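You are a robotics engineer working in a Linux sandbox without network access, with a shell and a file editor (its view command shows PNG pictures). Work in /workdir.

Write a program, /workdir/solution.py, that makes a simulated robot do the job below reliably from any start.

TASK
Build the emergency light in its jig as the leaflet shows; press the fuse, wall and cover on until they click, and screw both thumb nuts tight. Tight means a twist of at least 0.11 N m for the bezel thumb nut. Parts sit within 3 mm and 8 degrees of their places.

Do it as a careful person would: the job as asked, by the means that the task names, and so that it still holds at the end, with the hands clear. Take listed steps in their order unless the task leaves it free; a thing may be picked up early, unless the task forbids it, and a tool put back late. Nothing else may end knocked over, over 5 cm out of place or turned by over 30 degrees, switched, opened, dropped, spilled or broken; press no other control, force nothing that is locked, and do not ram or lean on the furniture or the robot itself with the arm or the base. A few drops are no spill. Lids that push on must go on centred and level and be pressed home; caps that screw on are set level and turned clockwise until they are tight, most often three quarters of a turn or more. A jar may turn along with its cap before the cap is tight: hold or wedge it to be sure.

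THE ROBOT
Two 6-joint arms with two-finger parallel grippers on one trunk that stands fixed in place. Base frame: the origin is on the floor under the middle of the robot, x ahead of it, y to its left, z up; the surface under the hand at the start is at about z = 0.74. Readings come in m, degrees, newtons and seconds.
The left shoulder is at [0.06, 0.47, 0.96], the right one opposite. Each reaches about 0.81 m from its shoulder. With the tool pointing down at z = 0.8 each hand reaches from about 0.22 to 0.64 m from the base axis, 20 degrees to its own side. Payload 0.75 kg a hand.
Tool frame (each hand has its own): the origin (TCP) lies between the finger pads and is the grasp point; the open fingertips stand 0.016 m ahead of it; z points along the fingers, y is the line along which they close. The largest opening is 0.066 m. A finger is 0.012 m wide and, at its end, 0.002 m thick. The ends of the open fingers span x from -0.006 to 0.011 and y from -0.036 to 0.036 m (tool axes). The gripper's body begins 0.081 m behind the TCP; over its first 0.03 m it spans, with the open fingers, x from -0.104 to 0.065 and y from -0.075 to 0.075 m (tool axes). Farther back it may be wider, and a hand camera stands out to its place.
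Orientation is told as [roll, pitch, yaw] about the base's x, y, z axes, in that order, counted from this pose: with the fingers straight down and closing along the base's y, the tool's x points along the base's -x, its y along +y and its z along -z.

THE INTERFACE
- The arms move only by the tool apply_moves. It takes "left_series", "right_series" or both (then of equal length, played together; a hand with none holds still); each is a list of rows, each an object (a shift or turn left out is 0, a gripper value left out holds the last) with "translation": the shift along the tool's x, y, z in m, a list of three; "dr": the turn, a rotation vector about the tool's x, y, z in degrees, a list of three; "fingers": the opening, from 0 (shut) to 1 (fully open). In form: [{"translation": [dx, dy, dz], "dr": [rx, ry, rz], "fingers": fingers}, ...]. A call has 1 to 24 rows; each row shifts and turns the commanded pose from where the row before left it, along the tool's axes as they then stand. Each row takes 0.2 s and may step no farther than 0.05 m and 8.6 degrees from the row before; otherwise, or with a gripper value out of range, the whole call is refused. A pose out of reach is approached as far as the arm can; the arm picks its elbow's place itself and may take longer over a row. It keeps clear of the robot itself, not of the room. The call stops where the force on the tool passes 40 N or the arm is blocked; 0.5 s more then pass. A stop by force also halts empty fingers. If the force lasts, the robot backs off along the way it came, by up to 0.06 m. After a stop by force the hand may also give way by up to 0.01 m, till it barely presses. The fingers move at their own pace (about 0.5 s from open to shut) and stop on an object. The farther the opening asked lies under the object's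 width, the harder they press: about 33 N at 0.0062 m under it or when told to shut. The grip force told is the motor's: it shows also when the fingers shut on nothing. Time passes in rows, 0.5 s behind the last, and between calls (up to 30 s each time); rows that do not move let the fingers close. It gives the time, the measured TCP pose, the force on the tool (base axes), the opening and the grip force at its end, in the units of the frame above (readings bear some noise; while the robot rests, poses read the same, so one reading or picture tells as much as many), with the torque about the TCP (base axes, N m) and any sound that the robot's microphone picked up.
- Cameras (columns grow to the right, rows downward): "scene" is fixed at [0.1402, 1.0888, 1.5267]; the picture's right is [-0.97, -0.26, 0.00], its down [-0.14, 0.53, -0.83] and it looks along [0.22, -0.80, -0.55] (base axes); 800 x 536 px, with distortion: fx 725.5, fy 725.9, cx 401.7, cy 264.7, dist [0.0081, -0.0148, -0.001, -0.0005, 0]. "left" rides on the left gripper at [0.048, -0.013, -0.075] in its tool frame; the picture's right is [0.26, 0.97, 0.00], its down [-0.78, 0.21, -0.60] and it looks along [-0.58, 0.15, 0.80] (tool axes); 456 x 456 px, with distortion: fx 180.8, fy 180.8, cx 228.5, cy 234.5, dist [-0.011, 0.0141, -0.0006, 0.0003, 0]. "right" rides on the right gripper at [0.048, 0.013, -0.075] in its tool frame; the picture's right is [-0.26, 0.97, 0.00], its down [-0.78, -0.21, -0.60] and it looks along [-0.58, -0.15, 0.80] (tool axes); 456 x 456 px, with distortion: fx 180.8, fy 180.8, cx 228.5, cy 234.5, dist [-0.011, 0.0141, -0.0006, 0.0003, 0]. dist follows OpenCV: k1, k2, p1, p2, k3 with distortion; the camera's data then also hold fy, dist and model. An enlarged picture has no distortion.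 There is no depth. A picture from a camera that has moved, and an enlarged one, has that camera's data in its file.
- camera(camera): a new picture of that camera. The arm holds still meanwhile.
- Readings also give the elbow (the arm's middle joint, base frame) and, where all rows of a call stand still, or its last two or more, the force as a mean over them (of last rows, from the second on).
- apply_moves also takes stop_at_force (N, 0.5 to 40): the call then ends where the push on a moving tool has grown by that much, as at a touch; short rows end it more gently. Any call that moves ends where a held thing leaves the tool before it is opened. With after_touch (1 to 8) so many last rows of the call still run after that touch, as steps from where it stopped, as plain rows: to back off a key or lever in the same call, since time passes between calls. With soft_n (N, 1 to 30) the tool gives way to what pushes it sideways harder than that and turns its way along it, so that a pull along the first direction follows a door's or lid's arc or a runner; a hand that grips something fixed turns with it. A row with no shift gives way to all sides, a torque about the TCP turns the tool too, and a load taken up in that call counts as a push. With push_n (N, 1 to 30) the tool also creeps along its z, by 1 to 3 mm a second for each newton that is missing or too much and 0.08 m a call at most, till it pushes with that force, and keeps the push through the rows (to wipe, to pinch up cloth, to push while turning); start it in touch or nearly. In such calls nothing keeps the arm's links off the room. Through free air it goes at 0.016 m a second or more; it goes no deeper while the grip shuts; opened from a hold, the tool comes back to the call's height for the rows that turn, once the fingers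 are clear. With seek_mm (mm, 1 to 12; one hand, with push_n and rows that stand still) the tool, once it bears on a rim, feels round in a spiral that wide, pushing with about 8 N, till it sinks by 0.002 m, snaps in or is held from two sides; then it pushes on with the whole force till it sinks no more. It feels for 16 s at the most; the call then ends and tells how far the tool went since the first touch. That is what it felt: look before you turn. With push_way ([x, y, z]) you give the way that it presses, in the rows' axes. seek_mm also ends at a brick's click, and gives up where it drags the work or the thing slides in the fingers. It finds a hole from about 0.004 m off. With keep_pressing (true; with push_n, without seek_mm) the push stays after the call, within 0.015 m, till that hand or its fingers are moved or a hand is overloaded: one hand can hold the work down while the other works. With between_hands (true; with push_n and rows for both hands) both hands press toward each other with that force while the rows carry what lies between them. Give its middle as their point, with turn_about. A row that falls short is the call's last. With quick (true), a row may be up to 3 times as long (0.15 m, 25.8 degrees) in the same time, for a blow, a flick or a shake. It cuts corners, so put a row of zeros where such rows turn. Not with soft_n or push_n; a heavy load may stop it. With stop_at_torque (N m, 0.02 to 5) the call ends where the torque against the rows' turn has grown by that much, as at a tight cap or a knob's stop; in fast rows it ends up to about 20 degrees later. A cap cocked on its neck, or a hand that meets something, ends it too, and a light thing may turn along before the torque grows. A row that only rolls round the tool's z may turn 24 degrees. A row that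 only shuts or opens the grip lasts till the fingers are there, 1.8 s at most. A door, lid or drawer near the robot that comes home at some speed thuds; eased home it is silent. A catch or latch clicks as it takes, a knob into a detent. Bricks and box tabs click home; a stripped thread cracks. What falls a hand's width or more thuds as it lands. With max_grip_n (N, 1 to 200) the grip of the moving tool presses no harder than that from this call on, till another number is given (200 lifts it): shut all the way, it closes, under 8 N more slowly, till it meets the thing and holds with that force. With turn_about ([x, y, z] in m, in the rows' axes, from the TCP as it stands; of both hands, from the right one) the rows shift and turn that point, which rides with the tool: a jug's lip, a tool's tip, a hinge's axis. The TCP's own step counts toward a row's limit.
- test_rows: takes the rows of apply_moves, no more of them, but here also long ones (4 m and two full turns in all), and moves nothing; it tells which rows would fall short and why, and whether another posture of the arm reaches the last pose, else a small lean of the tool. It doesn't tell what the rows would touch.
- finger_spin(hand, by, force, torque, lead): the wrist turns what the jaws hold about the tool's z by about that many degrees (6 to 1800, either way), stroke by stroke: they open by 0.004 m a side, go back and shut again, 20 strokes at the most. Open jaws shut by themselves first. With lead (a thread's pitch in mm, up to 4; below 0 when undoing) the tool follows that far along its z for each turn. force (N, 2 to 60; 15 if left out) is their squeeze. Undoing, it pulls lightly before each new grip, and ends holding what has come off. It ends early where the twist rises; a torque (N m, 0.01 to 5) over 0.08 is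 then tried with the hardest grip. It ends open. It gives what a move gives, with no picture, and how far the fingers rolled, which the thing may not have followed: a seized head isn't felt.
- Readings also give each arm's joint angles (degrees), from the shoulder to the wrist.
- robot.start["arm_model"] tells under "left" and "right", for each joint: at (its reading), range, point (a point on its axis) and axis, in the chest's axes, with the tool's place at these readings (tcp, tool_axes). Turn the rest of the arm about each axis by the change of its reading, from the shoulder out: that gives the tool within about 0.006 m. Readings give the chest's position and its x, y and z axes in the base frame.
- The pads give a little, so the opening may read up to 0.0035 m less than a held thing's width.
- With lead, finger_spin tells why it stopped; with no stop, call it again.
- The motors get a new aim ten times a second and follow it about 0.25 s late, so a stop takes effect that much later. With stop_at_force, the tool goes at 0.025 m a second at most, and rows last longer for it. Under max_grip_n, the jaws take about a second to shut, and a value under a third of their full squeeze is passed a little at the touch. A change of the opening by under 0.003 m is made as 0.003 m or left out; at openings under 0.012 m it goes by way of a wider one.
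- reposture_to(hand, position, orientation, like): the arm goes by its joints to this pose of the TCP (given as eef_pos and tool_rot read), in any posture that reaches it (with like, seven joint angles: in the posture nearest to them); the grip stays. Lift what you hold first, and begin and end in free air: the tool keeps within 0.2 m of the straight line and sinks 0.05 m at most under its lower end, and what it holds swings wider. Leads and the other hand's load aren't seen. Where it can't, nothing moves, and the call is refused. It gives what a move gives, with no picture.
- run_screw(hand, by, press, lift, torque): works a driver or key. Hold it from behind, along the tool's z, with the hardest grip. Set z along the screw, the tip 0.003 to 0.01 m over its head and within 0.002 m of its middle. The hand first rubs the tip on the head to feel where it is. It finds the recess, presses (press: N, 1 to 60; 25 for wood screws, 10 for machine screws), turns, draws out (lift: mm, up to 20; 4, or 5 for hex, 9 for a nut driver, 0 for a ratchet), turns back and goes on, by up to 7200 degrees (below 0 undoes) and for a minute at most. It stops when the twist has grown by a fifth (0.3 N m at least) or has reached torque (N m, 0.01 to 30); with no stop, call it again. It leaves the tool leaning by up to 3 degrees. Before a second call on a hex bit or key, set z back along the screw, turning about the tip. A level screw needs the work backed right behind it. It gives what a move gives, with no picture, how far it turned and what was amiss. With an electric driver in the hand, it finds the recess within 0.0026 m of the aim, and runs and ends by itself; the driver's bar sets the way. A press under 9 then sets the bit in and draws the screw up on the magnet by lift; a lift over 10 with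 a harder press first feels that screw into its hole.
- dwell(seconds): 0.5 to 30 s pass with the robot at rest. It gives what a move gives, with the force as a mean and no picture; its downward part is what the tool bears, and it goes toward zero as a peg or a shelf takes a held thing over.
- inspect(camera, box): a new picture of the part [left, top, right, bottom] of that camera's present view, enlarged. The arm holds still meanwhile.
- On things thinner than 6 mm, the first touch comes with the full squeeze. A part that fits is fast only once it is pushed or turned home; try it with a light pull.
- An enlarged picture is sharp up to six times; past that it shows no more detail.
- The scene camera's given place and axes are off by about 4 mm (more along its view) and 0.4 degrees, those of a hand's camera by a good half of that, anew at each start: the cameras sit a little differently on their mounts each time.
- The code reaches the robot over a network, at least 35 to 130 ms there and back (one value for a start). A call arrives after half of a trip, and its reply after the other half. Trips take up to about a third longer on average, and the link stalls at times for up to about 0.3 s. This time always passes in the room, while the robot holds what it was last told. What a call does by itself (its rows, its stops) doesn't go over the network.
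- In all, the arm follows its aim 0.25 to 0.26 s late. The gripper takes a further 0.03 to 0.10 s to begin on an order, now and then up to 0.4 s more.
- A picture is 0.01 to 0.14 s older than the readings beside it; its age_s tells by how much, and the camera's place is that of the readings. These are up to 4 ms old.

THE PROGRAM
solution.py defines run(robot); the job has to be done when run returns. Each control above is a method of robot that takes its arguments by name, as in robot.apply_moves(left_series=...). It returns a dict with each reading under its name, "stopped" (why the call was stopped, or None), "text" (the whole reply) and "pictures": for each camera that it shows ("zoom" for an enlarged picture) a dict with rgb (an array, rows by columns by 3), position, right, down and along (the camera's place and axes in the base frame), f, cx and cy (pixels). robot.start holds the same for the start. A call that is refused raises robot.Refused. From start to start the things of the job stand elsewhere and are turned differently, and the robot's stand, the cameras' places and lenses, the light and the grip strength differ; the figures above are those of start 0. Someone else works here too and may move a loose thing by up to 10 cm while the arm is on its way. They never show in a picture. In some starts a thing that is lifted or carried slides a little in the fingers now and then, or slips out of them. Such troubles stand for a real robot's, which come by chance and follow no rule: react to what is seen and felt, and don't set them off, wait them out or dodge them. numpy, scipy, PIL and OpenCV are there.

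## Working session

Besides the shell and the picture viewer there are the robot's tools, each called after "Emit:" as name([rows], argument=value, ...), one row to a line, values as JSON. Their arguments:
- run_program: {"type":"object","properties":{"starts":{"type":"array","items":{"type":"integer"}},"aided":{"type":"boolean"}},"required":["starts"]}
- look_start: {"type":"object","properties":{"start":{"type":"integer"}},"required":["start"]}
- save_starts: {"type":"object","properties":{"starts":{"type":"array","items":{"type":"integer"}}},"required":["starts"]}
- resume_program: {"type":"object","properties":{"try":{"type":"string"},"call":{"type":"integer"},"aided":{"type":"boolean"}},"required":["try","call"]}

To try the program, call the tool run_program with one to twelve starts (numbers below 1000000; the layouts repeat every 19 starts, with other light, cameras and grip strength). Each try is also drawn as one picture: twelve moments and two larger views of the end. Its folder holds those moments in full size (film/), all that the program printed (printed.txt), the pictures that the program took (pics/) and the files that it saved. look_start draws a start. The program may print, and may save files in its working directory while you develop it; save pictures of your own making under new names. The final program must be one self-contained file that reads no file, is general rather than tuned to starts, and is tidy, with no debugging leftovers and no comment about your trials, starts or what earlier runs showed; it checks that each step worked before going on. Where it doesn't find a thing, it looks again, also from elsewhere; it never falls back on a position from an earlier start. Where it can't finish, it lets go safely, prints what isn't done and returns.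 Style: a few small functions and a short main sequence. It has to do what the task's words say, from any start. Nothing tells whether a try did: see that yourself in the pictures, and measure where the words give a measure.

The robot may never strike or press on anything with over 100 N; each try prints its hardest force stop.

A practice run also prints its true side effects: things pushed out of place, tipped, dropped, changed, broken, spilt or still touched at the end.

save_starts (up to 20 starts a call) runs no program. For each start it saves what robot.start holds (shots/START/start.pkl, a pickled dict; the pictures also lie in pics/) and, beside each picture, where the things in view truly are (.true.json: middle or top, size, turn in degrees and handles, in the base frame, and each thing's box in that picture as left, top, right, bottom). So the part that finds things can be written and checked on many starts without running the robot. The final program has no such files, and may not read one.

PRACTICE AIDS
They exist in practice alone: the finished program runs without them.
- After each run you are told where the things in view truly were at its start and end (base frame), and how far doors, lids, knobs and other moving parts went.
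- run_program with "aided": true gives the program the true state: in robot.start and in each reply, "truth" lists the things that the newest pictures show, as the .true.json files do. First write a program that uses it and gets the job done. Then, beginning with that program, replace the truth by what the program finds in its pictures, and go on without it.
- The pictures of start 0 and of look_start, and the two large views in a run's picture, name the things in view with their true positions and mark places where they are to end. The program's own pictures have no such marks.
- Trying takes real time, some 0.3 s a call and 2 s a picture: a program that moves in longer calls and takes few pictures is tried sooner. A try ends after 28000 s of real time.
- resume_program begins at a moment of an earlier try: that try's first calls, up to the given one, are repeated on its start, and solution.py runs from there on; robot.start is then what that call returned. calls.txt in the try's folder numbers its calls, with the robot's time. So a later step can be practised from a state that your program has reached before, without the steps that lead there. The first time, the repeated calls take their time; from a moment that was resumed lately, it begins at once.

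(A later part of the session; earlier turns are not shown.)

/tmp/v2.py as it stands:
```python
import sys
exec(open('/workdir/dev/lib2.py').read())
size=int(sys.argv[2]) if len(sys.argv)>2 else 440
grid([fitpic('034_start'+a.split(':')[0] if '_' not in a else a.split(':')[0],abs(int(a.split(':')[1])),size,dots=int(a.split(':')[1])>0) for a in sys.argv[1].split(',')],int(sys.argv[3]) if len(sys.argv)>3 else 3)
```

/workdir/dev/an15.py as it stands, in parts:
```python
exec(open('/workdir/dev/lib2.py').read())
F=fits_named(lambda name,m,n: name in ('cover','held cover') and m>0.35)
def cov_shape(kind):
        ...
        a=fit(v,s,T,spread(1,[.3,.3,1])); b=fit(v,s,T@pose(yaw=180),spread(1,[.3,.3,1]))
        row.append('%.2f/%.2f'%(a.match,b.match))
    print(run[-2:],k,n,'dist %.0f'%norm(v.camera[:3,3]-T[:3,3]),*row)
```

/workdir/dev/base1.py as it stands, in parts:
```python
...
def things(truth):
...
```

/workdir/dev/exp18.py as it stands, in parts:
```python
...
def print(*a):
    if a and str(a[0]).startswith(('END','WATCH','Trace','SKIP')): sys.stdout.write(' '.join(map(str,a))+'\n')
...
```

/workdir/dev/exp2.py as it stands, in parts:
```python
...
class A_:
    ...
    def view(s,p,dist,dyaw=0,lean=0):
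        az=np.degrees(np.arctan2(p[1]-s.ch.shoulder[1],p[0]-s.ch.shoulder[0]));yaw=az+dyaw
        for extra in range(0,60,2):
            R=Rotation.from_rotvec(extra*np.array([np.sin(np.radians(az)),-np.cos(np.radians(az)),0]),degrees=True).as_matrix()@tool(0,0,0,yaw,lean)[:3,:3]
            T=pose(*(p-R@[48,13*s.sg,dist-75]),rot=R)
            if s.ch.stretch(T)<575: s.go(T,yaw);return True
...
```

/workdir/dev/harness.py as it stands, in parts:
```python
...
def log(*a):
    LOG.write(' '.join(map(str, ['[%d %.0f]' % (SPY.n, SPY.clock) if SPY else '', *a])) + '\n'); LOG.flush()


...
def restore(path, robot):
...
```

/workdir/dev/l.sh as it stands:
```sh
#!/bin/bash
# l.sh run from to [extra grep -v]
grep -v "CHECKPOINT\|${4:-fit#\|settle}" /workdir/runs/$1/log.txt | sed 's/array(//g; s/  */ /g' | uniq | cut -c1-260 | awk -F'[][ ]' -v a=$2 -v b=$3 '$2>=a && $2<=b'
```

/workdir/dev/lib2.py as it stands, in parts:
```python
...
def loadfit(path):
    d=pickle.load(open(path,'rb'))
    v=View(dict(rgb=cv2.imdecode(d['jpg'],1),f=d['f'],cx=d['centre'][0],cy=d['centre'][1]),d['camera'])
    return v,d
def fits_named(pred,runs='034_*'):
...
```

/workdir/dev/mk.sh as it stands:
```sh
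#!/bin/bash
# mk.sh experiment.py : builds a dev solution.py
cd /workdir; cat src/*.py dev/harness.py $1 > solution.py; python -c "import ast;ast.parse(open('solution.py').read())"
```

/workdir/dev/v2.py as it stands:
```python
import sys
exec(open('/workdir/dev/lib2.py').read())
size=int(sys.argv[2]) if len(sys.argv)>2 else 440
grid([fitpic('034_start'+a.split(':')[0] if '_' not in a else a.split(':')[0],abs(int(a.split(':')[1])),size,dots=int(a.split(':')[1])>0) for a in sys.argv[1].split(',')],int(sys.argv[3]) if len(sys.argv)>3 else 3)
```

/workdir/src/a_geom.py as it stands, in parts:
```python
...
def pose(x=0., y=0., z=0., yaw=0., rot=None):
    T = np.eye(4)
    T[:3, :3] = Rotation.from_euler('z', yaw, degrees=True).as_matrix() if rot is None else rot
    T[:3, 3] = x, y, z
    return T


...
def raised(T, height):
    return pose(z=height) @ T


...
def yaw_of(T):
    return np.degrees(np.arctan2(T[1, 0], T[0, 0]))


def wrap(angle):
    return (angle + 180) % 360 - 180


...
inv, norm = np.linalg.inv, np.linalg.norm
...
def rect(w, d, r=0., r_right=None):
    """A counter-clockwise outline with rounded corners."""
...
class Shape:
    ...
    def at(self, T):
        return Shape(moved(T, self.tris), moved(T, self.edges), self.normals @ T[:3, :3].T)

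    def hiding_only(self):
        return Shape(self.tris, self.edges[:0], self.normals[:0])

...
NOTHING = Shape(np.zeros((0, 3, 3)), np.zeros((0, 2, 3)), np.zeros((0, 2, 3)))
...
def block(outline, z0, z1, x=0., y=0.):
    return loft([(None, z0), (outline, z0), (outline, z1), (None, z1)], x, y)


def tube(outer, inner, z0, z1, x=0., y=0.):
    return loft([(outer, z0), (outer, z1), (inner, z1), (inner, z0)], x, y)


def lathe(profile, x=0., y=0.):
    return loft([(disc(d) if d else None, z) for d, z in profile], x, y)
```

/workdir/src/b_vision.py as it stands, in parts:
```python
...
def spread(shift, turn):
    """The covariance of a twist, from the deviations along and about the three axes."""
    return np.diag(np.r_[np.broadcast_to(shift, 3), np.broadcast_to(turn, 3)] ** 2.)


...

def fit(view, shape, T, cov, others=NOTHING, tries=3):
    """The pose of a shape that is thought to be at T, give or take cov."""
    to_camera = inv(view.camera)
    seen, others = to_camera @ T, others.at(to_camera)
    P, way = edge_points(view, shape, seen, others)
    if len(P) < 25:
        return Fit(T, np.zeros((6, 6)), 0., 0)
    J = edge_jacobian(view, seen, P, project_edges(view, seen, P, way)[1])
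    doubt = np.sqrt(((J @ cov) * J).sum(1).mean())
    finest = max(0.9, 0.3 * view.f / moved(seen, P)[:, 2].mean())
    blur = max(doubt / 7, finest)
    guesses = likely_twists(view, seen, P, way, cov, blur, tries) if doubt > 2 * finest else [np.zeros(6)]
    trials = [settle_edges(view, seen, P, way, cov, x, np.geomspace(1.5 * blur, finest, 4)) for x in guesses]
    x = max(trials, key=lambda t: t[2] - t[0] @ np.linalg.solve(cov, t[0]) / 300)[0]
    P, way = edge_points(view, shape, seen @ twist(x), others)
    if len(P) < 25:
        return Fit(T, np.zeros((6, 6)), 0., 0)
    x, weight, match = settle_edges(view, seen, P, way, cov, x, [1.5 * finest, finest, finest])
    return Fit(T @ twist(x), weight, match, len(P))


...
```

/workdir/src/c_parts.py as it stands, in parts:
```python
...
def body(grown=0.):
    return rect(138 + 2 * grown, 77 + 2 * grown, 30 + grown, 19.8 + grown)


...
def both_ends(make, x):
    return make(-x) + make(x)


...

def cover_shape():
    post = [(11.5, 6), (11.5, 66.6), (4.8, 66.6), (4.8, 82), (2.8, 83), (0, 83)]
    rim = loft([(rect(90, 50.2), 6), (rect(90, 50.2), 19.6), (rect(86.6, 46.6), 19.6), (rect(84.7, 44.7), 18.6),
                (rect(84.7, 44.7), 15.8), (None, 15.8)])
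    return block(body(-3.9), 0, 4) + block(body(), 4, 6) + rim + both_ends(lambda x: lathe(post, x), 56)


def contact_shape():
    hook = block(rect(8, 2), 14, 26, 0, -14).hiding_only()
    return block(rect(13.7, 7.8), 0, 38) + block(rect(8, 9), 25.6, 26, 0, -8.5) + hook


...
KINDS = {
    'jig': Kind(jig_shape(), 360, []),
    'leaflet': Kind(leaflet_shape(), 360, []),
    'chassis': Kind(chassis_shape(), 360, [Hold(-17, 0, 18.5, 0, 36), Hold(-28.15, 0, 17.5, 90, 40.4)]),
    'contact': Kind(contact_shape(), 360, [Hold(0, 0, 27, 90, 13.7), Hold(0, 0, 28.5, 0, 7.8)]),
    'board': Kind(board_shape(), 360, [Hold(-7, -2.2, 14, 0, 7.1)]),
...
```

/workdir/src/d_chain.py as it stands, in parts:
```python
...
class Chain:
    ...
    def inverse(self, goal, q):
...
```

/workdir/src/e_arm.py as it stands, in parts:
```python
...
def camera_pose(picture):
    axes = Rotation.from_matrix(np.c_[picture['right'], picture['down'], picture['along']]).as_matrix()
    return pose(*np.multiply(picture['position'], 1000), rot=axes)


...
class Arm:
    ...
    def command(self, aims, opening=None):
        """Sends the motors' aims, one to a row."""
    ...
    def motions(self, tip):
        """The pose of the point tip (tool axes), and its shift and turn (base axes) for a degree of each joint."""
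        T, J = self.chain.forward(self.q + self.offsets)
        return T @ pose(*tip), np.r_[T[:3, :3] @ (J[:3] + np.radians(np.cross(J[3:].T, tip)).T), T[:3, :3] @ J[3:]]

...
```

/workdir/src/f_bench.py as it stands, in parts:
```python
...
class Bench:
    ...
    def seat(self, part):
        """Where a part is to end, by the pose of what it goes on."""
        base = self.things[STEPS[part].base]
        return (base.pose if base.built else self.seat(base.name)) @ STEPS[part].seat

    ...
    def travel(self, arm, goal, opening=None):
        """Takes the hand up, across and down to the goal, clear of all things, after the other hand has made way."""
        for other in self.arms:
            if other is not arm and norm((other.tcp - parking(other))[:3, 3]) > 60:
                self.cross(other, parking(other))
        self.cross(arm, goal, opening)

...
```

```bash
cd /workdir; export OMP_NUM_THREADS=1 OPENBLAS_NUM_THREADS=1; python - <<'EOF'
s=open('dev/an15.py').read()
s=s.replace("(0,5,6)","(6,)")
s=s.replace("        row.append('%.2f/%.2f'%(a.match,b.match))","""        row.append('%.2f/%.2f'%(a.match,b.match))
        plate=block(body(),4.8,6); oth=s.at(T).hiding_only()
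        for sp in (spread(.3,.1),spread(1,[.3,.3,1])):
            row.append('plate %.2f/%.2f'%tuple(fit(v,plate,f.pose,sp,both_ends(lambda x: lathe([(11.5,6),(11.5,66.6),(4.8,66.6),(4.8,81),(0,81)],x),56).at(f.pose)+block(rect(90,50.2),6,19.6).at(f.pose)).match for f in (a,b)))""")
s=s.replace("name in ('cover','held cover')","name in ('cover',)")
open('dev/an15.py','w').write(s)
EOF
timeout 500 python dev/an15.py; python dev/v2.py 34:11,34:160,27:186 460
```

```text
19 11 93 dist 279 0.59/0.54 plate 0.65/0.53 plate 0.68/0.53
19 12 93 dist 307 0.54/0.50 plate 0.54/0.50 plate 0.54/0.50
19 160 373 dist 207 0.57/0.50 plate 0.47/0.44 plate 0.49/0.45
21 12 92 dist 340 0.61/0.45 plate 0.63/0.48 plate 0.64/0.47
21 13 92 dist 292 0.71/0.65 plate 0.82/0.69 plate 0.84/0.73
21 201 457 dist 210 0.59/0.50 plate 0.51/0.44 plate 0.52/0.45
23 11 91 dist 339 0.57/0.43 plate 0.58/0.45 plate 0.59/0.44
23 12 91 dist 285 0.61/0.54 plate 0.67/0.58 plate 0.71/0.62
23 183 472 dist 202 0.61/0.54 plate 0.58/0.51 plate 0.58/0.52
24 8 93 dist 285 0.66/0.55 plate 0.72/0.50 plate 0.72/0.51
24 9 93 dist 306 0.64/0.59 plate 0.62/0.57 plate 0.63/0.57
24 159 385 dist 212 0.63/0.51 plate 0.61/0.46 plate 0.63/0.46
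27 9 93 dist 287 0.51/0.54 plate 0.51/0.57 plate 0.52/0.58
27 185 505 dist 284 0.52/0.51 plate 0.63/0.55 plate 0.65/0.56
27 186 505 dist 311 0.36/0.41 plate 0.33/0.37 plate 0.34/0.36
28 12 92 dist 301 0.61/0.57 plate 0.58/0.58 plate 0.59/0.58
28 13 92 dist 284 0.67/0.56 plate 0.73/0.54 plate 0.75/0.56
28 160 396 dist 204 0.67/0.59 plate 0.62/0.51 plate 0.62/0.52
29 9 92 dist 288 0.67/0.62 plate 0.73/0.62 plate 0.75/0.62
29 168 407 dist 209 0.69/0.52 plate 0.74/0.49 plate 0.76/0.50
29 169 409 dist 140 0.67/0.56 plate 0.66/0.49 plate 0.66/0.50
31 11 94 dist 332 0.64/0.57 plate 0.68/0.57 plate 0.69/0.55
31 12 94 dist 285 0.70/0.61 plate 0.76/0.66 plate 0.77/0.68
31 156 377 dist 200 0.66/0.58 plate 0.64/0.53 plate 0.65/0.54
32 12 93 dist 311 0.53/0.45 plate 0.55/0.48 plate 0.56/0.48
32 13 93 dist 273 0.61/0.52 plate 0.58/0.56 plate 0.58/0.49
32 164 383 dist 180 0.63/0.57 plate 0.64/0.56 plate 0.65/0.55
34 11 92 dist 275 0.42/0.47 plate 0.30/0.48 plate 0.29/0.48
34 12 92 dist 319 0.58/0.47 plate 0.53/0.42 plate 0.56/0.42
34 160 439 dist 201 0.49/0.46 plate 0.29/0.27 plate 0.29/0.28
35 12 93 dist 316 0.57/0.54 plate 0.54/0.51 plate 0.63/0.48
35 13 93 dist 308 0.56/0.55 plate 0.57/0.54 plate 0.58/0.49
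35 163 385 dist 203 0.63/0.55 plate 0.68/0.56 plate 0.69/0.55
37 9 93 dist 287 0.61/0.54 plate 0.73/0.46 plate 0.75/0.50
37 10 93 dist 307 0.59/0.54 plate 0.60/0.53 plate 0.60/0.54
37 156 377 dist 211 0.63/0.48 plate 0.64/0.44 plate 0.65/0.45
```

View /tmp/a.png

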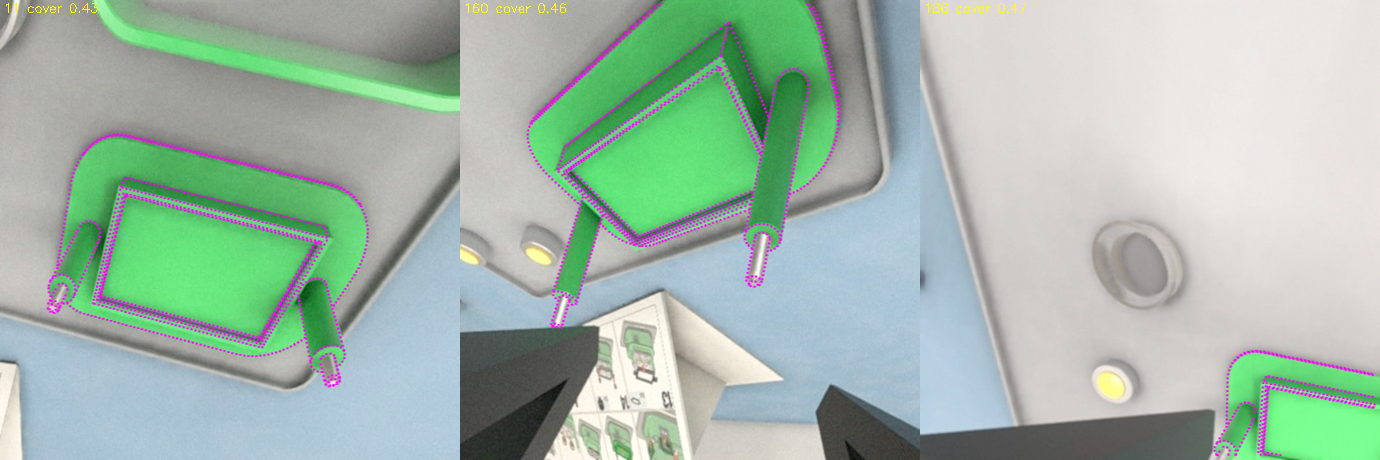

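```bash
cd /workdir; export OMP_NUM_THREADS=1 OPENBLAS_NUM_THREADS=1; python - <<'EOF'
s=open('src/b_vision.py').read()
s=s.replace("def fit(view, shape, T, cov, others=NOTHING, tries=3):","def fit(view, shape, T, cov, others=NOTHING, tries=3, tolerance=0.3):").replace("finest = max(0.9, 0.3 * view.f","finest = max(0.9, tolerance * view.f")
open('src/b_vision.py','w').write(s)
s=open('src/c_parts.py').read()
a=s.index("def cover_shape"); b=s.index("def contact_shape")
s=s[:a]+'''def cover_shape():
    post = [(11.5, 6), (11.5, 66.6), (4.8, 66.6), (4.8, 81), (0, 81)]
    faint = block(body(-3.9), 0, 4.4) + tube(rect(90, 50.2), rect(84.7, 44.7), 6, 19.6) + block(rect(85, 45), 6, 15.8)
    return block(body(), 4.4, 6) + faint.hiding_only() + both_ends(lambda x: lathe(post, x), 56)


'''+s[b:]
open('src/c_parts.py','w').write(s)
EOF
cat > dev/an15.py <<'EOF'
exec(open('/workdir/dev/lib2.py').read())
F=fits_named(lambda name,m,n: name in ('cover','wall') and m>0.35)
seen={}
for run,k,name,m,n,p in F:
    v,d=loadfit(p); T=d['pose']; s=KINDS[name].shape
    if abs(abs(wrap(yaw_of(T)))-90)>8 or T[1,3]<150 or T[0,3]<(480 if name=='cover' else 380): continue
    seen[run,name]=seen.get((run,name),0)+1
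    if seen[run,name]>(3 if name=='cover' else 1): continue
    if yaw_of(T)>0: T=T@pose(yaw=180)
    row=[]
    for tol in (.3,.6,1.):
        a=fit(v,s,T,spread(1,[.3,.3,1]),tolerance=tol); b=fit(v,s,T@pose(yaw=180),spread(1,[.3,.3,1]),tolerance=tol)
        row.append('%.2f %+.2f'%(a.match,a.match-b.match))
    print(run[-2:],name,k,'d %.0f'%norm(v.camera[:3,3]-T[:3,3]),' | '.join(row))
EOF
timeout 500 python dev/an15.py
```

```text
19 wall 5 d 292 0.59 +0.23 | 0.69 +0.24 | 0.82 +0.26
19 cover 11 d 279 0.59 +0.05 | 0.78 +0.13 | 0.90 +0.16
19 cover 12 d 307 0.53 +0.04 | 0.54 +0.03 | 0.76 +0.08
19 cover 160 d 207 0.57 +0.07 | 0.76 +0.17 | 0.86 +0.16
21 wall 6 d 366 0.66 +0.24 | 0.67 +0.25 | 0.76 +0.26
21 cover 12 d 340 0.59 +0.15 | 0.71 +0.12 | 0.83 +0.15
21 cover 13 d 292 0.71 +0.06 | 0.77 +0.12 | 0.84 +0.11
21 cover 201 d 210 0.58 +0.09 | 0.77 +0.17 | 0.87 +0.19
23 wall 5 d 361 0.63 +0.25 | 0.67 +0.26 | 0.78 +0.27
23 cover 11 d 339 0.55 +0.03 | 0.69 +0.10 | 0.82 +0.13
23 cover 12 d 285 0.61 +0.07 | 0.71 +0.11 | 0.83 +0.14
23 cover 183 d 202 0.61 +0.06 | 0.79 +0.16 | 0.89 +0.17
24 wall 4 d 290 0.61 +0.20 | 0.71 +0.23 | 0.84 +0.26
24 cover 8 d 285 0.66 +0.10 | 0.82 +0.17 | 0.90 +0.17
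24 cover 9 d 306 0.63 +0.05 | 0.64 +0.04 | 0.85 +0.11
24 cover 159 d 212 0.63 +0.11 | 0.79 +0.17 | 0.89 +0.18
27 wall 5 d 295 0.65 +0.16 | 0.72 +0.19 | 0.81 +0.21
27 cover 9 d 287 0.51 -0.02 | 0.70 +0.07 | 0.85 +0.11
27 cover 185 d 284 0.52 +0.01 | 0.76 +0.12 | 0.87 +0.15
27 cover 186 d 311 0.35 -0.05 | 0.37 -0.04 | 0.64 +0.04
28 wall 6 d 287 0.65 +0.22 | 0.77 +0.27 | 0.84 +0.25
28 cover 12 d 301 0.60 +0.03 | 0.67 +0.06 | 0.79 +0.08
28 cover 13 d 284 0.67 +0.10 | 0.83 +0.17 | 0.93 +0.18
28 cover 160 d 204 0.67 +0.22 | 0.83 +0.25 | 0.80 +0.08
29 wall 4 d 306 0.62 +0.18 | 0.66 +0.20 | 0.78 +0.24
29 cover 9 d 288 0.67 +0.05 | 0.76 +0.09 | 0.87 +0.14
29 cover 168 d 209 0.68 +0.16 | 0.82 +0.20 | 0.90 +0.18
29 cover 169 d 140 0.66 +0.11 | 0.86 +0.15 | 0.92 +0.12
31 wall 5 d 300 0.70 +0.22 | 0.74 +0.23 | 0.80 +0.22
31 cover 11 d 332 0.62 +0.07 | 0.74 +0.15 | 0.84 +0.14
31 cover 12 d 285 0.70 +0.09 | 0.78 +0.12 | 0.86 +0.12
31 cover 156 d 200 0.66 +0.08 | 0.81 +0.15 | 0.90 +0.15
32 wall 6 d 294 0.62 +0.24 | 0.74 +0.26 | 0.82 +0.23
32 cover 12 d 311 0.53 +0.08 | 0.61 +0.11 | 0.73 +0.12
32 cover 13 d 273 0.60 +0.08 | 0.81 +0.18 | 0.88 +0.19
32 cover 164 d 180 0.63 +0.05 | 0.81 +0.08 | 0.89 +0.05
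34 wall 6 d 310 0.66 +0.21 | 0.74 +0.23 | 0.86 +0.27
34 cover 11 d 275 0.41 -0.06 | 0.58 -0.00 | 0.81 +0.12
34 cover 12 d 319 0.57 +0.10 | 0.73 +0.18 | 0.87 +0.20
34 cover 160 d 201 0.47 +0.03 | 0.71 +0.07 | 0.84 +0.08
35 wall 6 d 330 0.63 +0.26 | 0.68 +0.28 | 0.78 +0.27
35 cover 12 d 316 0.57 +0.03 | 0.70 +0.10 | 0.85 +0.14
35 cover 13 d 308 0.56 +0.02 | 0.68 +0.07 | 0.82 +0.14
35 cover 163 d 203 0.63 +0.07 | 0.79 +0.11 | 0.88 +0.08
37 wall 3 d 292 0.62 +0.23 | 0.74 +0.29 | 0.81 +0.25
37 cover 9 d 287 0.61 +0.07 | 0.82 +0.14 | 0.93 +0.16
37 cover 10 d 307 0.59 +0.05 | 0.60 +0.04 | 0.81 +0.11
37 cover 156 d 211 0.63 +0.15 | 0.79 +0.20 | 0.88 +0.18
```

```bash
cd /workdir; dev/l.sh 034_start23 203 232 "settle" | cut -c1-200 | head -24; echo; grep -n "missed the switch" -B 14 runs/034_start24/log.txt | sed 's/array(//g; s/  */ /g' | cut -c1-200 | head -32
```

```text
[205 312] fit#96 work m=0.73 n=1455 d=[ 0.14 0.26 0.1 -0.04 -0.01 0.08]
[205 312] fit#97 seated board m=0.74 n=413 d=[ 0.11 -0.37 0.14 0.09 -0.06 -0.06]
[205 312] seated [(0.74, [ 0.11, -0.37, 0.14, 0.09, -0.06, -0.06])), (0.75, [ 0.33, -0.43, 0.9 , 0.17, -0.07, -0.07])), (0.76, [ 0.73, -0.69, 1.3 , -0.3 , -0.67, -0.11]))]
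[205 312] truth ([403., -42., 771.]), 'yaw', -90.0, 'tilt', 0, [0.758, 0.784]) ([424., -30., 767.]), 'yaw', -90.0, 'tilt', 0, [0.752, 0.782])
[205 312] RESULT board [ 0.11 -0.37 0.14 0.09 -0.06 -0.06] False
[205 312] PLAN relay right cost 1.5 direct 1.5 lean 10 grasp [ 0. 0. 12.87] 180 to [438.49 -37.46 757.92] -90 stretch [287, 552] room [[8, 8], [4, 8]]
[207 321] fit#98 relay m=0.40 n=302 d=[-1.07 5.54 0.02 0.01 -0.07 8.71]
[209 323] fit#99 relay m=0.41 n=360 d=[-0.2 -0.38 0.44 0.08 -0.03 0.06]
[211 326] down 45.2 [ 0.22 -0.69 0.65 -0.06 -0.01 -0.18]
[212 326] fit#100 relay m=0.47 n=277 d=[-0.23 0.08 0.06 0. -0.04 0.04]
[213 327] gripped relay gap 0.0 width 27.2 slip [ 0.87 0.49 1.1 -0.04 0.14 -0.22] 21.1
[213 327] MISHAP the fingers missed the relay
[216 331] PLAN relay right cost 1.5 direct 1.5 lean 10 grasp [ 0. 0. 12.87] 180 to [438.49 -37.46 757.92] -90 stretch [296, 552] room [[8, 8], [4, 8]]
[218 337] fit#101 relay m=0.44 n=303 d=[ 1.13 9.01 0.2 0.03 -0.16 -4.32]
[220 339] fit#102 relay m=0.50 n=290 d=[-0.04 0.09 0.21 -0.03 -0.03 0.11]
[223 343] down 45.2 [-1.6 0.09 0.34 -0.38 0.1 0.43]
[225 344] fit#103 relay m=0.54 n=277 d=[ 0.04 0.24 0.29 -0.02 0.06 0.08]
[226 345] gripped relay gap 0.0 width 27.2 slip [ 1.05 -0.49 -0.56 0.41 0.28 -0.14] 22.3
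[226 345] MISHAP the fingers missed the relay
[229 348] PLAN relay right cost 1.5 direct 1.5 lean 10 grasp [ 0. 0. 12.87] 180 to [438.49 -37.46 757.92] -90 stretch [301, 552] room [[8, 8], [4, 8]]
[231 355] fit#104 relay m=0.48 n=244 d=[ 0.09 -0.62 -0.02 -0. 0.12 0.72]

408-[336 523] truth ([475., -44., 797.]), 'yaw', 0.0, 'tilt', 0, [0.78, 0.814]) ([474., 20., 767.]), 'yaw', -90.0, 'tilt', 0, [0.752, 0.782])
409-[336 523] RESULT socket [ 0.16 0.19 -0.01 0. 0.1 -0.07] False
410-[336 523] CHECKPOINT switch call 336
411-[336 523] PLAN switch right cost 1.9 direct 1.9 lean 20 grasp [ 0. 0. 31.21] 180 to [441.61 -5.35 779.53] -89 stretch [481, 552] room [[8, 8], [4, 8]]
412-[340 534] fit#144 switch m=0.79 n=638 d=[ 2.91 -4.26 -0.04 0.11 -0.06 -0.66]
413-[342 536] fit#145 switch m=0.80 n=694 d=[-0.31 0.13 0.39 0.17 -0.11 -0.05]
414-[342 536] settle [-1.94 -0. -0.84 -0.05 -0.14 0.03] [-2.81 -0.09 -0.27 0.05]
415-[343 537] settle [ 0.16 -0.02 0.28 -0.05 -0.27 0.15] [ 0.95 -0.1 -0.51 0.28]
416-[344 538] down 23 [-0.53 0.81 0.9 -0.12 0.21 0.09]
417-[344 538] settle [ 0.53 -0.81 -0.68 0.06 -0.11 -0.05] [-0.9 0.12 -0.21 -0.09]
418-[345 539] settle [ 1.32 -0.29 0.24 0.07 -0.1 -0.15] [ 0.32 0.14 -0.2 -0.28]
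419-[346 540] settle [ 0.48 0.42 0.45 0.02 -0.1 -0.04] [ 0.6 0.04 -0.2 -0.08]
420-[347 540] fit#146 switch m=0.78 n=687 d=[ 0.16 0.13 0.07 0.17 -0.09 0.03]
421-[348 541] gripped switch gap 6.4 width 3.1 slip [-0.9 -0.18 -0.47 0.49 0.06 -0.09] 33.1
422:[348 541] MISHAP the fingers missed the switch
423-[351 544] PLAN switch right cost 1.8 direct 1.8 lean 20 grasp [ 0. 0. 31.21] 180 to [441.61 -5.35 779.53] -89 stretch [475, 552] room [[8, 8], [4, 8]]
424-[353 550] fit#147 switch m=0.82 n=639 d=[-0.16 -0.04 -0.06 0.11 -0.07 0.04]
425-[355 552] fit#148 switch m=0.82 n=696 d=[ 0.22 -0.06 -0.15 0.12 -0.08 -0.07]
426-[355 552] settle [-1.52 -0.23 -1.74 -0.13 0.21 0.05] [-5.79 -0.24 0.41 0.1 ]
427-[356 553] settle [ 0.59 -0.08 -0.2 0.02 0.02 0. ] [-0.68 0.05 0.04 0. ]
428-[357 554] down 23 [-1.57 0.32 -0.59 -0.1 0.31 0.29]
429-[357 554] settle [ 1.57 -0.32 0.44 0.05 -0.16 -0.15] [ 0.59 0.1 -0.31 -0.29]
430-[358 555] settle [ 0.52 0.22 0.55 -0.2 -0.27 0.03] [ 0.74 -0.39 -0.51 0.05]
431-[359 555] fit#149 switch m=0.78 n=683 d=[-0.1 0.16 0.13 0.1 -0.08 0.02]
432-[360 556] gripped switch gap 6.4 width 3.1 slip [-1.09 -0.12 -1.12 0.59 0.5 -0.29] 33.1
433:[360 556] MISHAP the fingers missed the switch
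```

```bash
cd /workdir; export OMP_NUM_THREADS=1 OPENBLAS_NUM_THREADS=1; python dev/v2.py 23:98,23:100,23:101,24:145,24:146,24:-146 440; grep -h "gripped \(switch\|socket\)" runs/034_*/log.txt | awk '{print $4,$6,$11,$12,$13,$14}' | tr '\n' ';'
```

```text
socket 6.5 0.24 1.04 0.08 -0.39;switch 2.1 1.05 0.54 -0.26 -0.05;socket 6.5 1.38 0.55 0.36 -0.09;switch 2.1 1.08 0.34 -1.4 -0.39;socket 6.6 1.34 -0.25 -0.13 0.23;switch 2.0 1.22 -0.11 -0.12 -0.27;socket 6.6 -0.16 -1.31 -0.02 -0.13;switch 6.4 -0.18 -0.47 0.49 0.06;switch 6.4 -0.12 -1.12 0.59 0.5;switch 2.0 0.24 1.21 0.39 -0.34;socket 6.4 0.41 0.26 0.18 -0.11;switch 1.9 -0.71 -0.71 -0.09 -0.19;socket 6.5 0.24 -0.02 -0.26 -0.15;switch 2.3 0.49 -0.89 -0.33 0.16;socket 6.6 0.27 0.07 -0.51 -0.13;switch 6.5 -0.5 -0.54 0.01 -0.;switch 2.0 -1.68 0.21 0.53 0.67;socket 6.6 0.17 0.11 0.56 -0.11;switch 2.0 0.75 -0.37 0.87 0.18;socket 6.6 1.2 0.21 -0.13 -0.01;switch 2.0 -0.41 -0.21 -0.04 -0.3;socket 6.6 -0.21 0.06 0.28 0.01;switch 1.9 1.76 -0.01 0.18 -0.52;socket 6.7 0.68 0.06 0.32 -0.01;switch 2.2 0.72 0.85 0.18 -0.51;socket 6.4 0.03 1.33 -0.06 -0.13;switch 2.0 0.29 0.38 -0.42 0.36;
```

View /tmp/a.png

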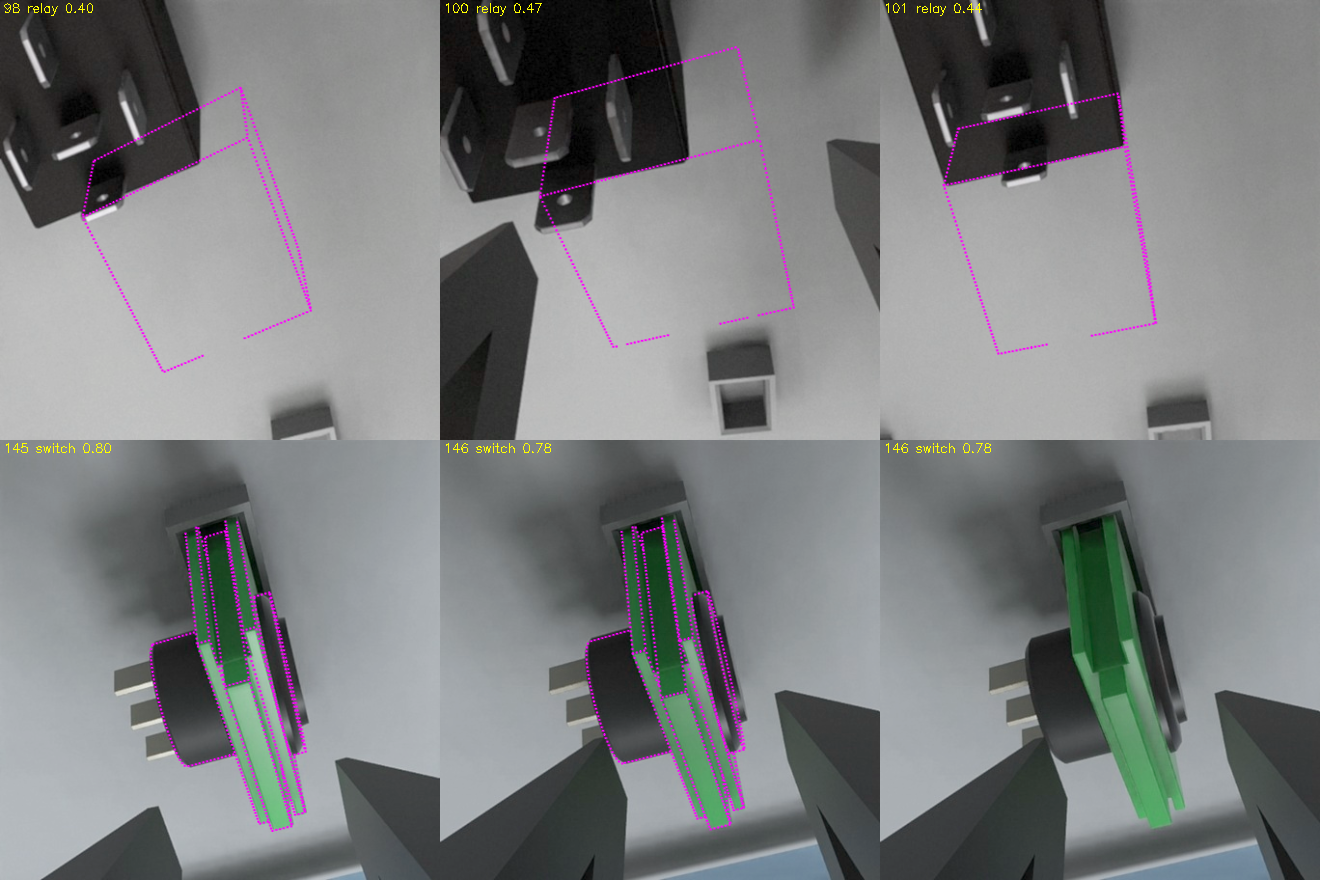

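```bash
cd /workdir; cat > dev/exp21.py <<'EOF'
LIMIT=520
class GiveUp(Exception): pass
def dev_run(robot):
    bench,_,_=restore('/workdir/runs/034_start21/ck_held_chassis.pkl',robot)
    thing=bench.things['chassis']; arm=thing.move.arm
    bench.travel(arm,raised(bench.seat('chassis'),40)@inv(thing.in_hand))
    rng=np.random.default_rng(0)
    base=arm.aim-arm.slack
    pats={'P1':[-1,-1,0],'P2':[-1,-1,-.5,0],'P3':[-1,0],'P5':[-1,-1,-1,0],'P4':[-1,-1,.7,.7,-.45,-.45,.25,.25,0],'P6':[-1,.8,-.6,.45,-.3,.15,0]}
    for used in ([1,0,1,1,1,1],[1,0,0,0,1,0]):
      used=np.array(used)
      for amp in (1,1.7):
        a=amp*np.array([.4,0,.8,.7,.7,.8])*used
        for name,p in pats.items():
            E=[]
            for k in range(8):
                aim=base+rng.uniform(-1,1,6)*[.1,0,.2,.2,.2,.2]*used
                arm.command([aim+t*a for t in p])
                E.append(arm.aim-arm.q)
            E=np.array(E)[1:]
            log(used,amp,name,'mean',E.mean(0),'std',(E.std(0)*100).round().astype(int),'range',(np.ptp(E,axis=0)*100).round().astype(int))
    log(arm.motions(thing.in_hand[:3,3])[1][:3])
EOF
dev/mk.sh dev/exp21.py
```

```text
(no output)
```

Emit:
resume_program(try="034_start21", call=168)

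```text
start 21: the program ran to its end; ended at 589 s after 193 calls; force stops 0; side effects: el chassis is still touched; picture: runs/036_start21/film.png
truly, at the start (base frame, m): light chassis middle [0.296, 0.3, 0.759], turned -90.0 degrees; heat sink middle [0.286, 0.154, 0.754], turned -90.0 degrees; lamp lens middle [0.362, 0.154, 0.75], turned -90.0 degrees; reflector cup middle [0.44, 0.186, 0.756], turned -90.0 degrees; led module middle [0.592, 0.258, 0.748], turned -44.0 degrees; reflector cup middle [0.296, 0.049, 0.752], turned -41.0 degrees; led module middle [0.519, 0.201, 0.752], turned 152.0 degrees; lens bezel middle [0.498, -0.353, 0.75], turned 8.0 degrees; red battery contact middle [0.357, -0.196, 0.763], turned -90.0 degrees; black battery contact middle [0.289, -0.196, 0.763], turned -90.0 degrees; changeover relay middle [0.296, -0.253, 0.762], turned -90.0 degrees; charger board middle [0.36, -0.253, 0.757], turned -90.0 degrees; capacitor middle [0.296, -0.31, 0.757], turned -90.0 degrees; switch panel middle [0.44, -0.216, 0.761], turned -90.0 degrees; socket panel middle [0.437, -0.288, 0.761], turned -90.0 degrees; housing wall middle [0.404, 0.3, 0.772], turned -90.0 degrees
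truly, at the end (base frame, m): light chassis middle [0.424, -0.03, 0.804], turned -89.0 degrees; heat sink middle [0.286, 0.154, 0.754], turned -90.0 degrees; lamp lens middle [0.362, 0.154, 0.75], turned -90.0 degrees; reflector cup middle [0.44, 0.186, 0.756], turned -90.0 degrees; led module middle [0.592, 0.258, 0.748], turned -44.0 degrees; reflector cup middle [0.296, 0.049, 0.752], turned -41.0 degrees; lens bezel middle [0.498, -0.353, 0.75], turned 8.0 degrees; red battery contact middle [0.357, -0.196, 0.763], turned -90.0 degrees; black battery contact middle [0.289, -0.196, 0.763], turned -90.0 degrees; changeover relay middle [0.296, -0.253, 0.762], turned -90.0 degrees; charger board middle [0.36, -0.253, 0.757], turned -90.0 degrees; capacitor middle [0.296, -0.31, 0.757], turned -90.0 degrees; switch panel middle [0.44, -0.216, 0.761], turned -90.0 degrees; socket panel middle [0.437, -0.288, 0.761], turned -90.0 degrees; housing wall middle [0.404, 0.3, 0.772], turned -90.0 degrees; lamp cover middle [0.512, 0.3, 0.785], turned -90.0 degrees
END calls 361 clock 588.8 real 210 cpu 3
```

```bash
cd /workdir; cat runs/036_start21/log.txt | sed 's/  */ /g'
```

```text
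[177 290] [1 0 1 1 1 1] 1 P1 mean [-0.06 -1.34 -0.73 0.3 0.64 0.11] std [ 8 4 39 15 24 11] range [ 21 12 127 41 77 39]
[185 301] [1 0 1 1 1 1] 1 P2 mean [-0.1 -1.23 -1.25 0.23 0.93 0.06] std [ 9 7 33 14 21 14] range [ 27 21 101 46 66 40]
[193 310] [1 0 1 1 1 1] 1 P3 mean [-0.24 -1.09 -1.38 0.31 0.95 0.03] std [ 9 5 23 15 20 15] range [33 15 66 44 59 43]
[201 321] [1 0 1 1 1 1] 1 P5 mean [-0.15 -1.04 -1.14 0.36 0.95 0.1 ] std [ 5 3 46 8 28 17] range [ 19 8 141 23 85 51]
[209 341] [1 0 1 1 1 1] 1 P4 mean [-0.28 -1.01 -1.38 0.18 0.67 -0.26] std [ 5 3 14 9 10 10] range [18 9 48 29 37 29]
[217 357] [1 0 1 1 1 1] 1 P6 mean [-0.27 -0.99 -1.37 0.11 0.71 -0.13] std [ 7 5 21 7 24 15] range [21 17 78 21 74 44]
[225 367] [1 0 1 1 1 1] 1.7 P1 mean [-0.23 -0.99 -0.93 0.27 0.9 0.05] std [ 7 4 47 13 27 9] range [ 19 13 123 37 71 29]
[233 379] [1 0 1 1 1 1] 1.7 P2 mean [-0.32 -0.95 -1.3 0.31 0.93 -0.05] std [ 9 3 25 12 25 19] range [28 9 61 42 79 54]
[241 388] [1 0 1 1 1 1] 1.7 P3 mean [-0.12 -0.88 -1.26 0.25 0.95 0.07] std [ 8 6 23 8 16 16] range [24 19 67 24 50 47]
[249 399] [1 0 1 1 1 1] 1.7 P5 mean [-0.11 -0.88 -1.27 0.14 0.98 0.31] std [ 7 3 35 9 20 20] range [23 13 93 27 60 57]
[257 419] [1 0 1 1 1 1] 1.7 P4 mean [-0.4 -0.82 -1.73 0.08 0.71 -0.32] std [ 6 5 36 10 16 14] range [ 19 14 109 34 49 43]
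[265 435] [1 0 1 1 1 1] 1.7 P6 mean [-0.34 -0.78 -1.93 0.01 0.88 -0.05] std [ 8 5 23 4 26 12] range [24 18 71 12 75 36]
[273 445] [1 0 0 0 1 0] 1 P1 mean [-0.15 -0.72 -1.86 0.01 1.13 -0.1 ] std [11 5 22 10 21 15] range [36 17 63 30 64 47]
[281 456] [1 0 0 0 1 0] 1 P2 mean [-0.15 -0.68 -1.85 0.02 1.1 -0.1 ] std [ 9 5 9 9 22 13] range [27 14 31 27 65 42]
[289 464] [1 0 0 0 1 0] 1 P3 mean [-0.18 -0.7 -1.85 0.05 1.13 -0.11] std [ 4 2 12 6 15 7] range [10 5 40 23 46 24]
[297 476] [1 0 0 0 1 0] 1 P5 mean [-0.24 -0.71 -1.7 0.07 0.99 -0.15] std [11 4 20 7 25 7] range [26 12 65 24 60 20]
[305 496] [1 0 0 0 1 0] 1 P4 mean [-0.29 -0.73 -1.85 0.08 0.99 -0.12] std [ 7 4 37 7 28 5] range [ 20 15 111 24 82 16]
[313 512] [1 0 0 0 1 0] 1 P6 mean [-0.31 -0.74 -1.39 0.18 0.79 -0.15] std [ 5 3 22 5 17 9] range [17 9 63 15 52 27]
[321 522] [1 0 0 0 1 0] 1.7 P1 mean [-0.26 -0.79 -1.39 0.22 0.98 -0.34] std [13 5 22 8 24 7] range [42 15 71 21 66 24]
[329 533] [1 0 0 0 1 0] 1.7 P2 mean [-0.25 -0.88 -0.94 0.23 0.78 -0.35] std [11 3 12 7 20 9] range [34 9 40 20 60 27]
[337 542] [1 0 0 0 1 0] 1.7 P3 mean [-0.19 -0.94 -1.12 0.28 0.83 -0.29] std [13 4 26 8 17 10] range [43 12 87 24 49 33]
[345 553] [1 0 0 0 1 0] 1.7 P5 mean [-0.28 -0.97 -0.87 0.34 0.75 -0.45] std [12 6 23 7 20 12] range [39 19 73 23 67 36]
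[353 573] [1 0 0 0 1 0] 1.7 P4 mean [-0.39 -1.04 -0.67 0.29 0.02 -0.39] std [ 6 6 16 7 16 6] range [18 18 53 23 47 20]
[361 589] [1 0 0 0 1 0] 1.7 P6 mean [-0.35 -1.01 -0.67 0.36 0.08 -0.4 ] std [ 4 3 32 7 23 5] range [12 11 84 20 71 17]
[361 589] [[ -8.76 -1.78 -3.25 -2.8 -2.77 0.13]
 [ -6.35 2.17 3.96 -2.47 2.98 -0.01]
 [ 0. -10.8 -5.99 0.64 -0.84 0. ]]
```

```bash
cd /workdir; cat > dev/exp22.py <<'EOF'
LIMIT=520
class GiveUp(Exception): pass
def dev_run(robot):
    bench,_,_=restore('/workdir/runs/034_start21/ck_held_chassis.pkl',robot)
    thing=bench.things['chassis']; arm=thing.move.arm
    bench.travel(arm,raised(bench.seat('chassis'),50)@inv(thing.in_hand))
    def go(tag,steps):
        Q=[]
        for s in steps:
            q=arm.q; arm.command([arm.aim+np.array(s,float)]); Q.append(arm.q-q)
        log(tag)
        for j in range(6): log('   j%d'%(j+1),' '.join('%4d'%round(100*v) for v in np.array(Q)[:,j]))
    e=np.eye(6)
    go('zero',[0*e[0]]*8)
    go('j1 +-0.5',[.5*e[0],-.5*e[0]]*6)
    go('j6 +-2',[2*e[5],-2*e[5]]*5)
    go('j5 .05',[.05*e[4]]*20)
    go('j5 +-1',[e[4],-e[4]]*6)
    go('j2 +-2',[-2*e[1],2*e[1]]*6)
    go('j3 +-1',[-e[2],e[2]]*6)
EOF
dev/mk.sh dev/exp22.py
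```

```text
(no output)
```

Emit:
resume_program(try="034_start21", call=168)

```text
start 21: the program ran to its end; ended at 352 s after 87 calls; force stops 0; side effects: el chassis is still touched; picture: runs/037_start21/film.png
truly, at the start (base frame, m): light chassis middle [0.296, 0.3, 0.759], turned -90.0 degrees; heat sink middle [0.286, 0.154, 0.754], turned -90.0 degrees; lamp lens middle [0.362, 0.154, 0.75], turned -90.0 degrees; reflector cup middle [0.44, 0.186, 0.756], turned -90.0 degrees; led module middle [0.592, 0.258, 0.748], turned -44.0 degrees; reflector cup middle [0.296, 0.049, 0.752], turned -41.0 degrees; led module middle [0.519, 0.201, 0.752], turned 152.0 degrees; lens bezel middle [0.498, -0.353, 0.75], turned 8.0 degrees; red battery contact middle [0.357, -0.196, 0.763], turned -90.0 degrees; black battery contact middle [0.289, -0.196, 0.763], turned -90.0 degrees; changeover relay middle [0.296, -0.253, 0.762], turned -90.0 degrees; charger board middle [0.36, -0.253, 0.757], turned -90.0 degrees; capacitor middle [0.296, -0.31, 0.757], turned -90.0 degrees; switch panel middle [0.44, -0.216, 0.761], turned -90.0 degrees; socket panel middle [0.437, -0.288, 0.761], turned -90.0 degrees; housing wall middle [0.404, 0.3, 0.772], turned -90.0 degrees
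truly, at the end (base frame, m): light chassis middle [0.426, -0.031, 0.832], turned -90.0 degrees; heat sink middle [0.286, 0.154, 0.754], turned -90.0 degrees; lamp lens middle [0.362, 0.154, 0.75], turned -90.0 degrees; reflector cup middle [0.44, 0.186, 0.756], turned -90.0 degrees; led module middle [0.592, 0.258, 0.748], turned -44.0 degrees; reflector cup middle [0.296, 0.049, 0.752], turned -41.0 degrees; led module middle [0.519, 0.201, 0.752], turned 152.0 degrees; lens bezel middle [0.498, -0.353, 0.75], turned 8.0 degrees; red battery contact middle [0.357, -0.196, 0.763], turned -90.0 degrees; black battery contact middle [0.289, -0.196, 0.763], turned -90.0 degrees; changeover relay middle [0.296, -0.253, 0.762], turned -90.0 degrees; charger board middle [0.36, -0.253, 0.757], turned -90.0 degrees; capacitor middle [0.296, -0.31, 0.757], turned -90.0 degrees; switch panel middle [0.44, -0.216, 0.761], turned -90.0 degrees; socket panel middle [0.437, -0.288, 0.761], turned -90.0 degrees; housing wall middle [0.404, 0.3, 0.772], turned -90.0 degrees
END calls 255 clock 352.2 real 55 cpu 1
```

```bash
cd /workdir; cut -d']' -f2 runs/037_start21/log.txt
```

```text
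 zero
    j1   -2   -4    3    2    0    1   -2    0
    j2    5   -4   -6    3    2  -21    1   11
    j3  -19    7    1  -18  -11   33  -10  -27
    j4    1    8   -9   -1   -1    0    0   -1
    j5   16  -10   -3   14    9  -26    9   16
    j6  -10   -7    6    5    2   -1    0    2
 j1 +-0.5
    j1   45  -44   30  -27   18  -28   38  -29   24  -15   24  -29
    j2   -4  -11    1   -1   -9  -19    4   -9   -1    4  -14    4
    j3    1   16   -9   -6   13   43  -53  -10    0  -13   25  -11
    j4  -35    4   -2    1   10    1   -8    2   -1   -2    5    3
    j5    0  -16    6    8   -9  -38   58    7    0    8  -20   10
    j6   37  -26   12   -7  -16   -2   37  -16    4    7   10  -18
 j6 +-2
    j1   -7    2    1   -2    1    0    0    1   -1    1
    j2   -2   -2   -4   -1   -1    0    5   -9    8  -13
    j3    6    0    3   13   -6   -2  -14   14  -32   15
    j4   -3   -9   -4   10    3   -2   -4   -2    1   -1
    j5  -31   19  -27    6   25  -28   22   -9   28  -19
    j6  169 -140  168 -163  146 -155  139 -145  186 -154
 j5 .05
    j1    0   -1   -1    0    0    2    0    0   -1    0   -2   -1    0   -1    0    1    1    3    0    1
    j2    3    1    1   -1    3   -6   -4   -1   -2    0   -6    0    3    1    3   -5    2    5   -1    2
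    j3  -10   -5  -10   -2  -10   22    9   -1    4    0   -2   -6  -10   -2  -10    5   -5  -11   -1   -5
    j4    0    0    2    0    0   -7    0    0    0    0   -1    0    0    7    0   -6    0   -1    0    0
    j5    7    5   11    3    7  -23   -5    1   -2    0   74    6    7   -6    7   -6    3    6    1    3
    j6    1    0  -10    0    1    2   -1    0   -1    0  -21    0    1   -3    1   -6    1    4    0    1
 j5 +-1
    j1   -2    2   -2    1    0   -5    2    0   -1   -2    1    2
    j2   -6   -2   12  -18    2   -3   -2    0   -6    9   -5    0
    j3    8    0  -17   31   -4    5    6  -19    8  -26   23   -2
    j4   -6   -2   16    1  -11   17  -15   -3   -3    1   -4    6
    j5   75  -26   19  -54   74  -28   10  -24   63  -50   46  -33
    j6    9    3   -7  -10   -6  -21    7    4  -10   20   -1    1
 j2 +-2
    j1   -3   -1   -1    1    0   -1    3    2   -1   -2    5    0
    j2 -100    4   -6    1    4   22   -2   -3  -15   43   14  -14
    j3   23  -28   -1   13   10   11    0   -1   24  -51  -86   26
    j4   10   -7   -1   -6    6    3   -8   13  -20   15   -3   -5
    j5  -76   19   48  -48   -8  -19    9   15    1   -7   86  -57
    j6  -12   -4    9   -8    6   -7    5    8   -6   -6    6   20
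 j3 +-1
    j1    3   -1    0    1   -4   -1   -1   -2    3    1    1    0
    j2   18    8   -6    2    7   -3    4   -3   -7    5    8   -2
    j3  -26    0  -27   63 -119   73  -24   69  -88   59  -84  150
    j4    4   -4   13   -4  -11    6    6    5    1  -10  -20   20
    j5   -2    1  -22   -2   66  -13   -2  -37   31    8   20  -80
    j6   12  -11   -8    2   -3  -14    0  -14    8   33    9    0
```

```bash
cd /workdir; cat > dev/exp22.py <<'EOF'
LIMIT=520
class GiveUp(Exception): pass
def dev_run(robot):
    bench,_,_=restore('/workdir/runs/034_start21/ck_held_chassis.pkl',robot)
    thing=bench.things['chassis']; arm=thing.move.arm
    bench.travel(arm,raised(bench.seat('chassis'),50)@inv(thing.in_hand))
    np.set_printoptions(precision=3)
    def go(tag,steps):
        log(tag)
        for s in steps:
            arm.command([arm.aim+np.array(s,float)]); r=arm.reply; q=arm.q
            p=robot.inspect(camera=arm.side,box=[0,0,80,80])['pictures']['zoom']
            qc=arm.chain.inverse(camera_pose(p)@inv(arm.told_mount),q)
            log(np.array(r['left_eef_pos'])*1000,r['left_tool_rot'],np.array(r['left_joint angles'])[arm.chain.used],'pose-j',(q-np.array(r['left_joint angles'])[arm.chain.used]).round(2),'cam-j',(qc-np.array(r['left_joint angles'])[arm.chain.used]).round(2))
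        log(p['position'],p['along'])
    e=np.eye(6)
    go('zero',[0*e[0]]*8)
    go('j5 +-1',[e[4],-e[4]]*3)
    go('j2 +-2',[-2*e[1],-2*e[1],2*e[1],2*e[1]]*2)
EOF
dev/mk.sh dev/exp22.py
```

```text
(no output)
```

Emit:
resume_program(try="034_start21", call=168)

```text
start 21: the program ran to its end; ended at 301 s after 45 calls; force stops 0; side effects: el chassis is still touched; el chassis does not stay where it was left; picture: runs/038_start21/film.png
truly, at the start (base frame, m): light chassis middle [0.296, 0.3, 0.759], turned -90.0 degrees; heat sink middle [0.286, 0.154, 0.754], turned -90.0 degrees; lamp lens middle [0.362, 0.154, 0.75], turned -90.0 degrees; reflector cup middle [0.44, 0.186, 0.756], turned -90.0 degrees; led module middle [0.592, 0.258, 0.748], turned -44.0 degrees; reflector cup middle [0.296, 0.049, 0.752], turned -41.0 degrees; led module middle [0.519, 0.201, 0.752], turned 152.0 degrees; lens bezel middle [0.498, -0.353, 0.75], turned 8.0 degrees; red battery contact middle [0.357, -0.196, 0.763], turned -90.0 degrees; black battery contact middle [0.289, -0.196, 0.763], turned -90.0 degrees; changeover relay middle [0.296, -0.253, 0.762], turned -90.0 degrees; charger board middle [0.36, -0.253, 0.757], turned -90.0 degrees; capacitor middle [0.296, -0.31, 0.757], turned -90.0 degrees; switch panel middle [0.44, -0.216, 0.761], turned -90.0 degrees; socket panel middle [0.437, -0.288, 0.761], turned -90.0 degrees; housing wall middle [0.404, 0.3, 0.772], turned -90.0 degrees
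truly, at the end (base frame, m): light chassis middle [0.428, -0.033, 0.842], turned -90.0 degrees; heat sink middle [0.286, 0.154, 0.754], turned -90.0 degrees; lamp lens middle [0.362, 0.154, 0.75], turned -90.0 degrees; reflector cup middle [0.44, 0.186, 0.756], turned -90.0 degrees; led module middle [0.592, 0.258, 0.748], turned -44.0 degrees; reflector cup middle [0.296, 0.049, 0.752], turned -41.0 degrees; led module middle [0.519, 0.201, 0.752], turned 152.0 degrees; lens bezel middle [0.498, -0.353, 0.75], turned 8.0 degrees; red battery contact middle [0.357, -0.196, 0.763], turned -90.0 degrees; black battery contact middle [0.289, -0.196, 0.763], turned -90.0 degrees; changeover relay middle [0.296, -0.253, 0.762], turned -90.0 degrees; charger board middle [0.36, -0.253, 0.757], turned -90.0 degrees; capacitor middle [0.296, -0.31, 0.757], turned -90.0 degrees; switch panel middle [0.44, -0.216, 0.761], turned -90.0 degrees; socket panel middle [0.437, -0.288, 0.761], turned -90.0 degrees; housing wall middle [0.404, 0.3, 0.772], turned -90.0 degrees
END calls 213 clock 300.6 real 28 cpu 1
```

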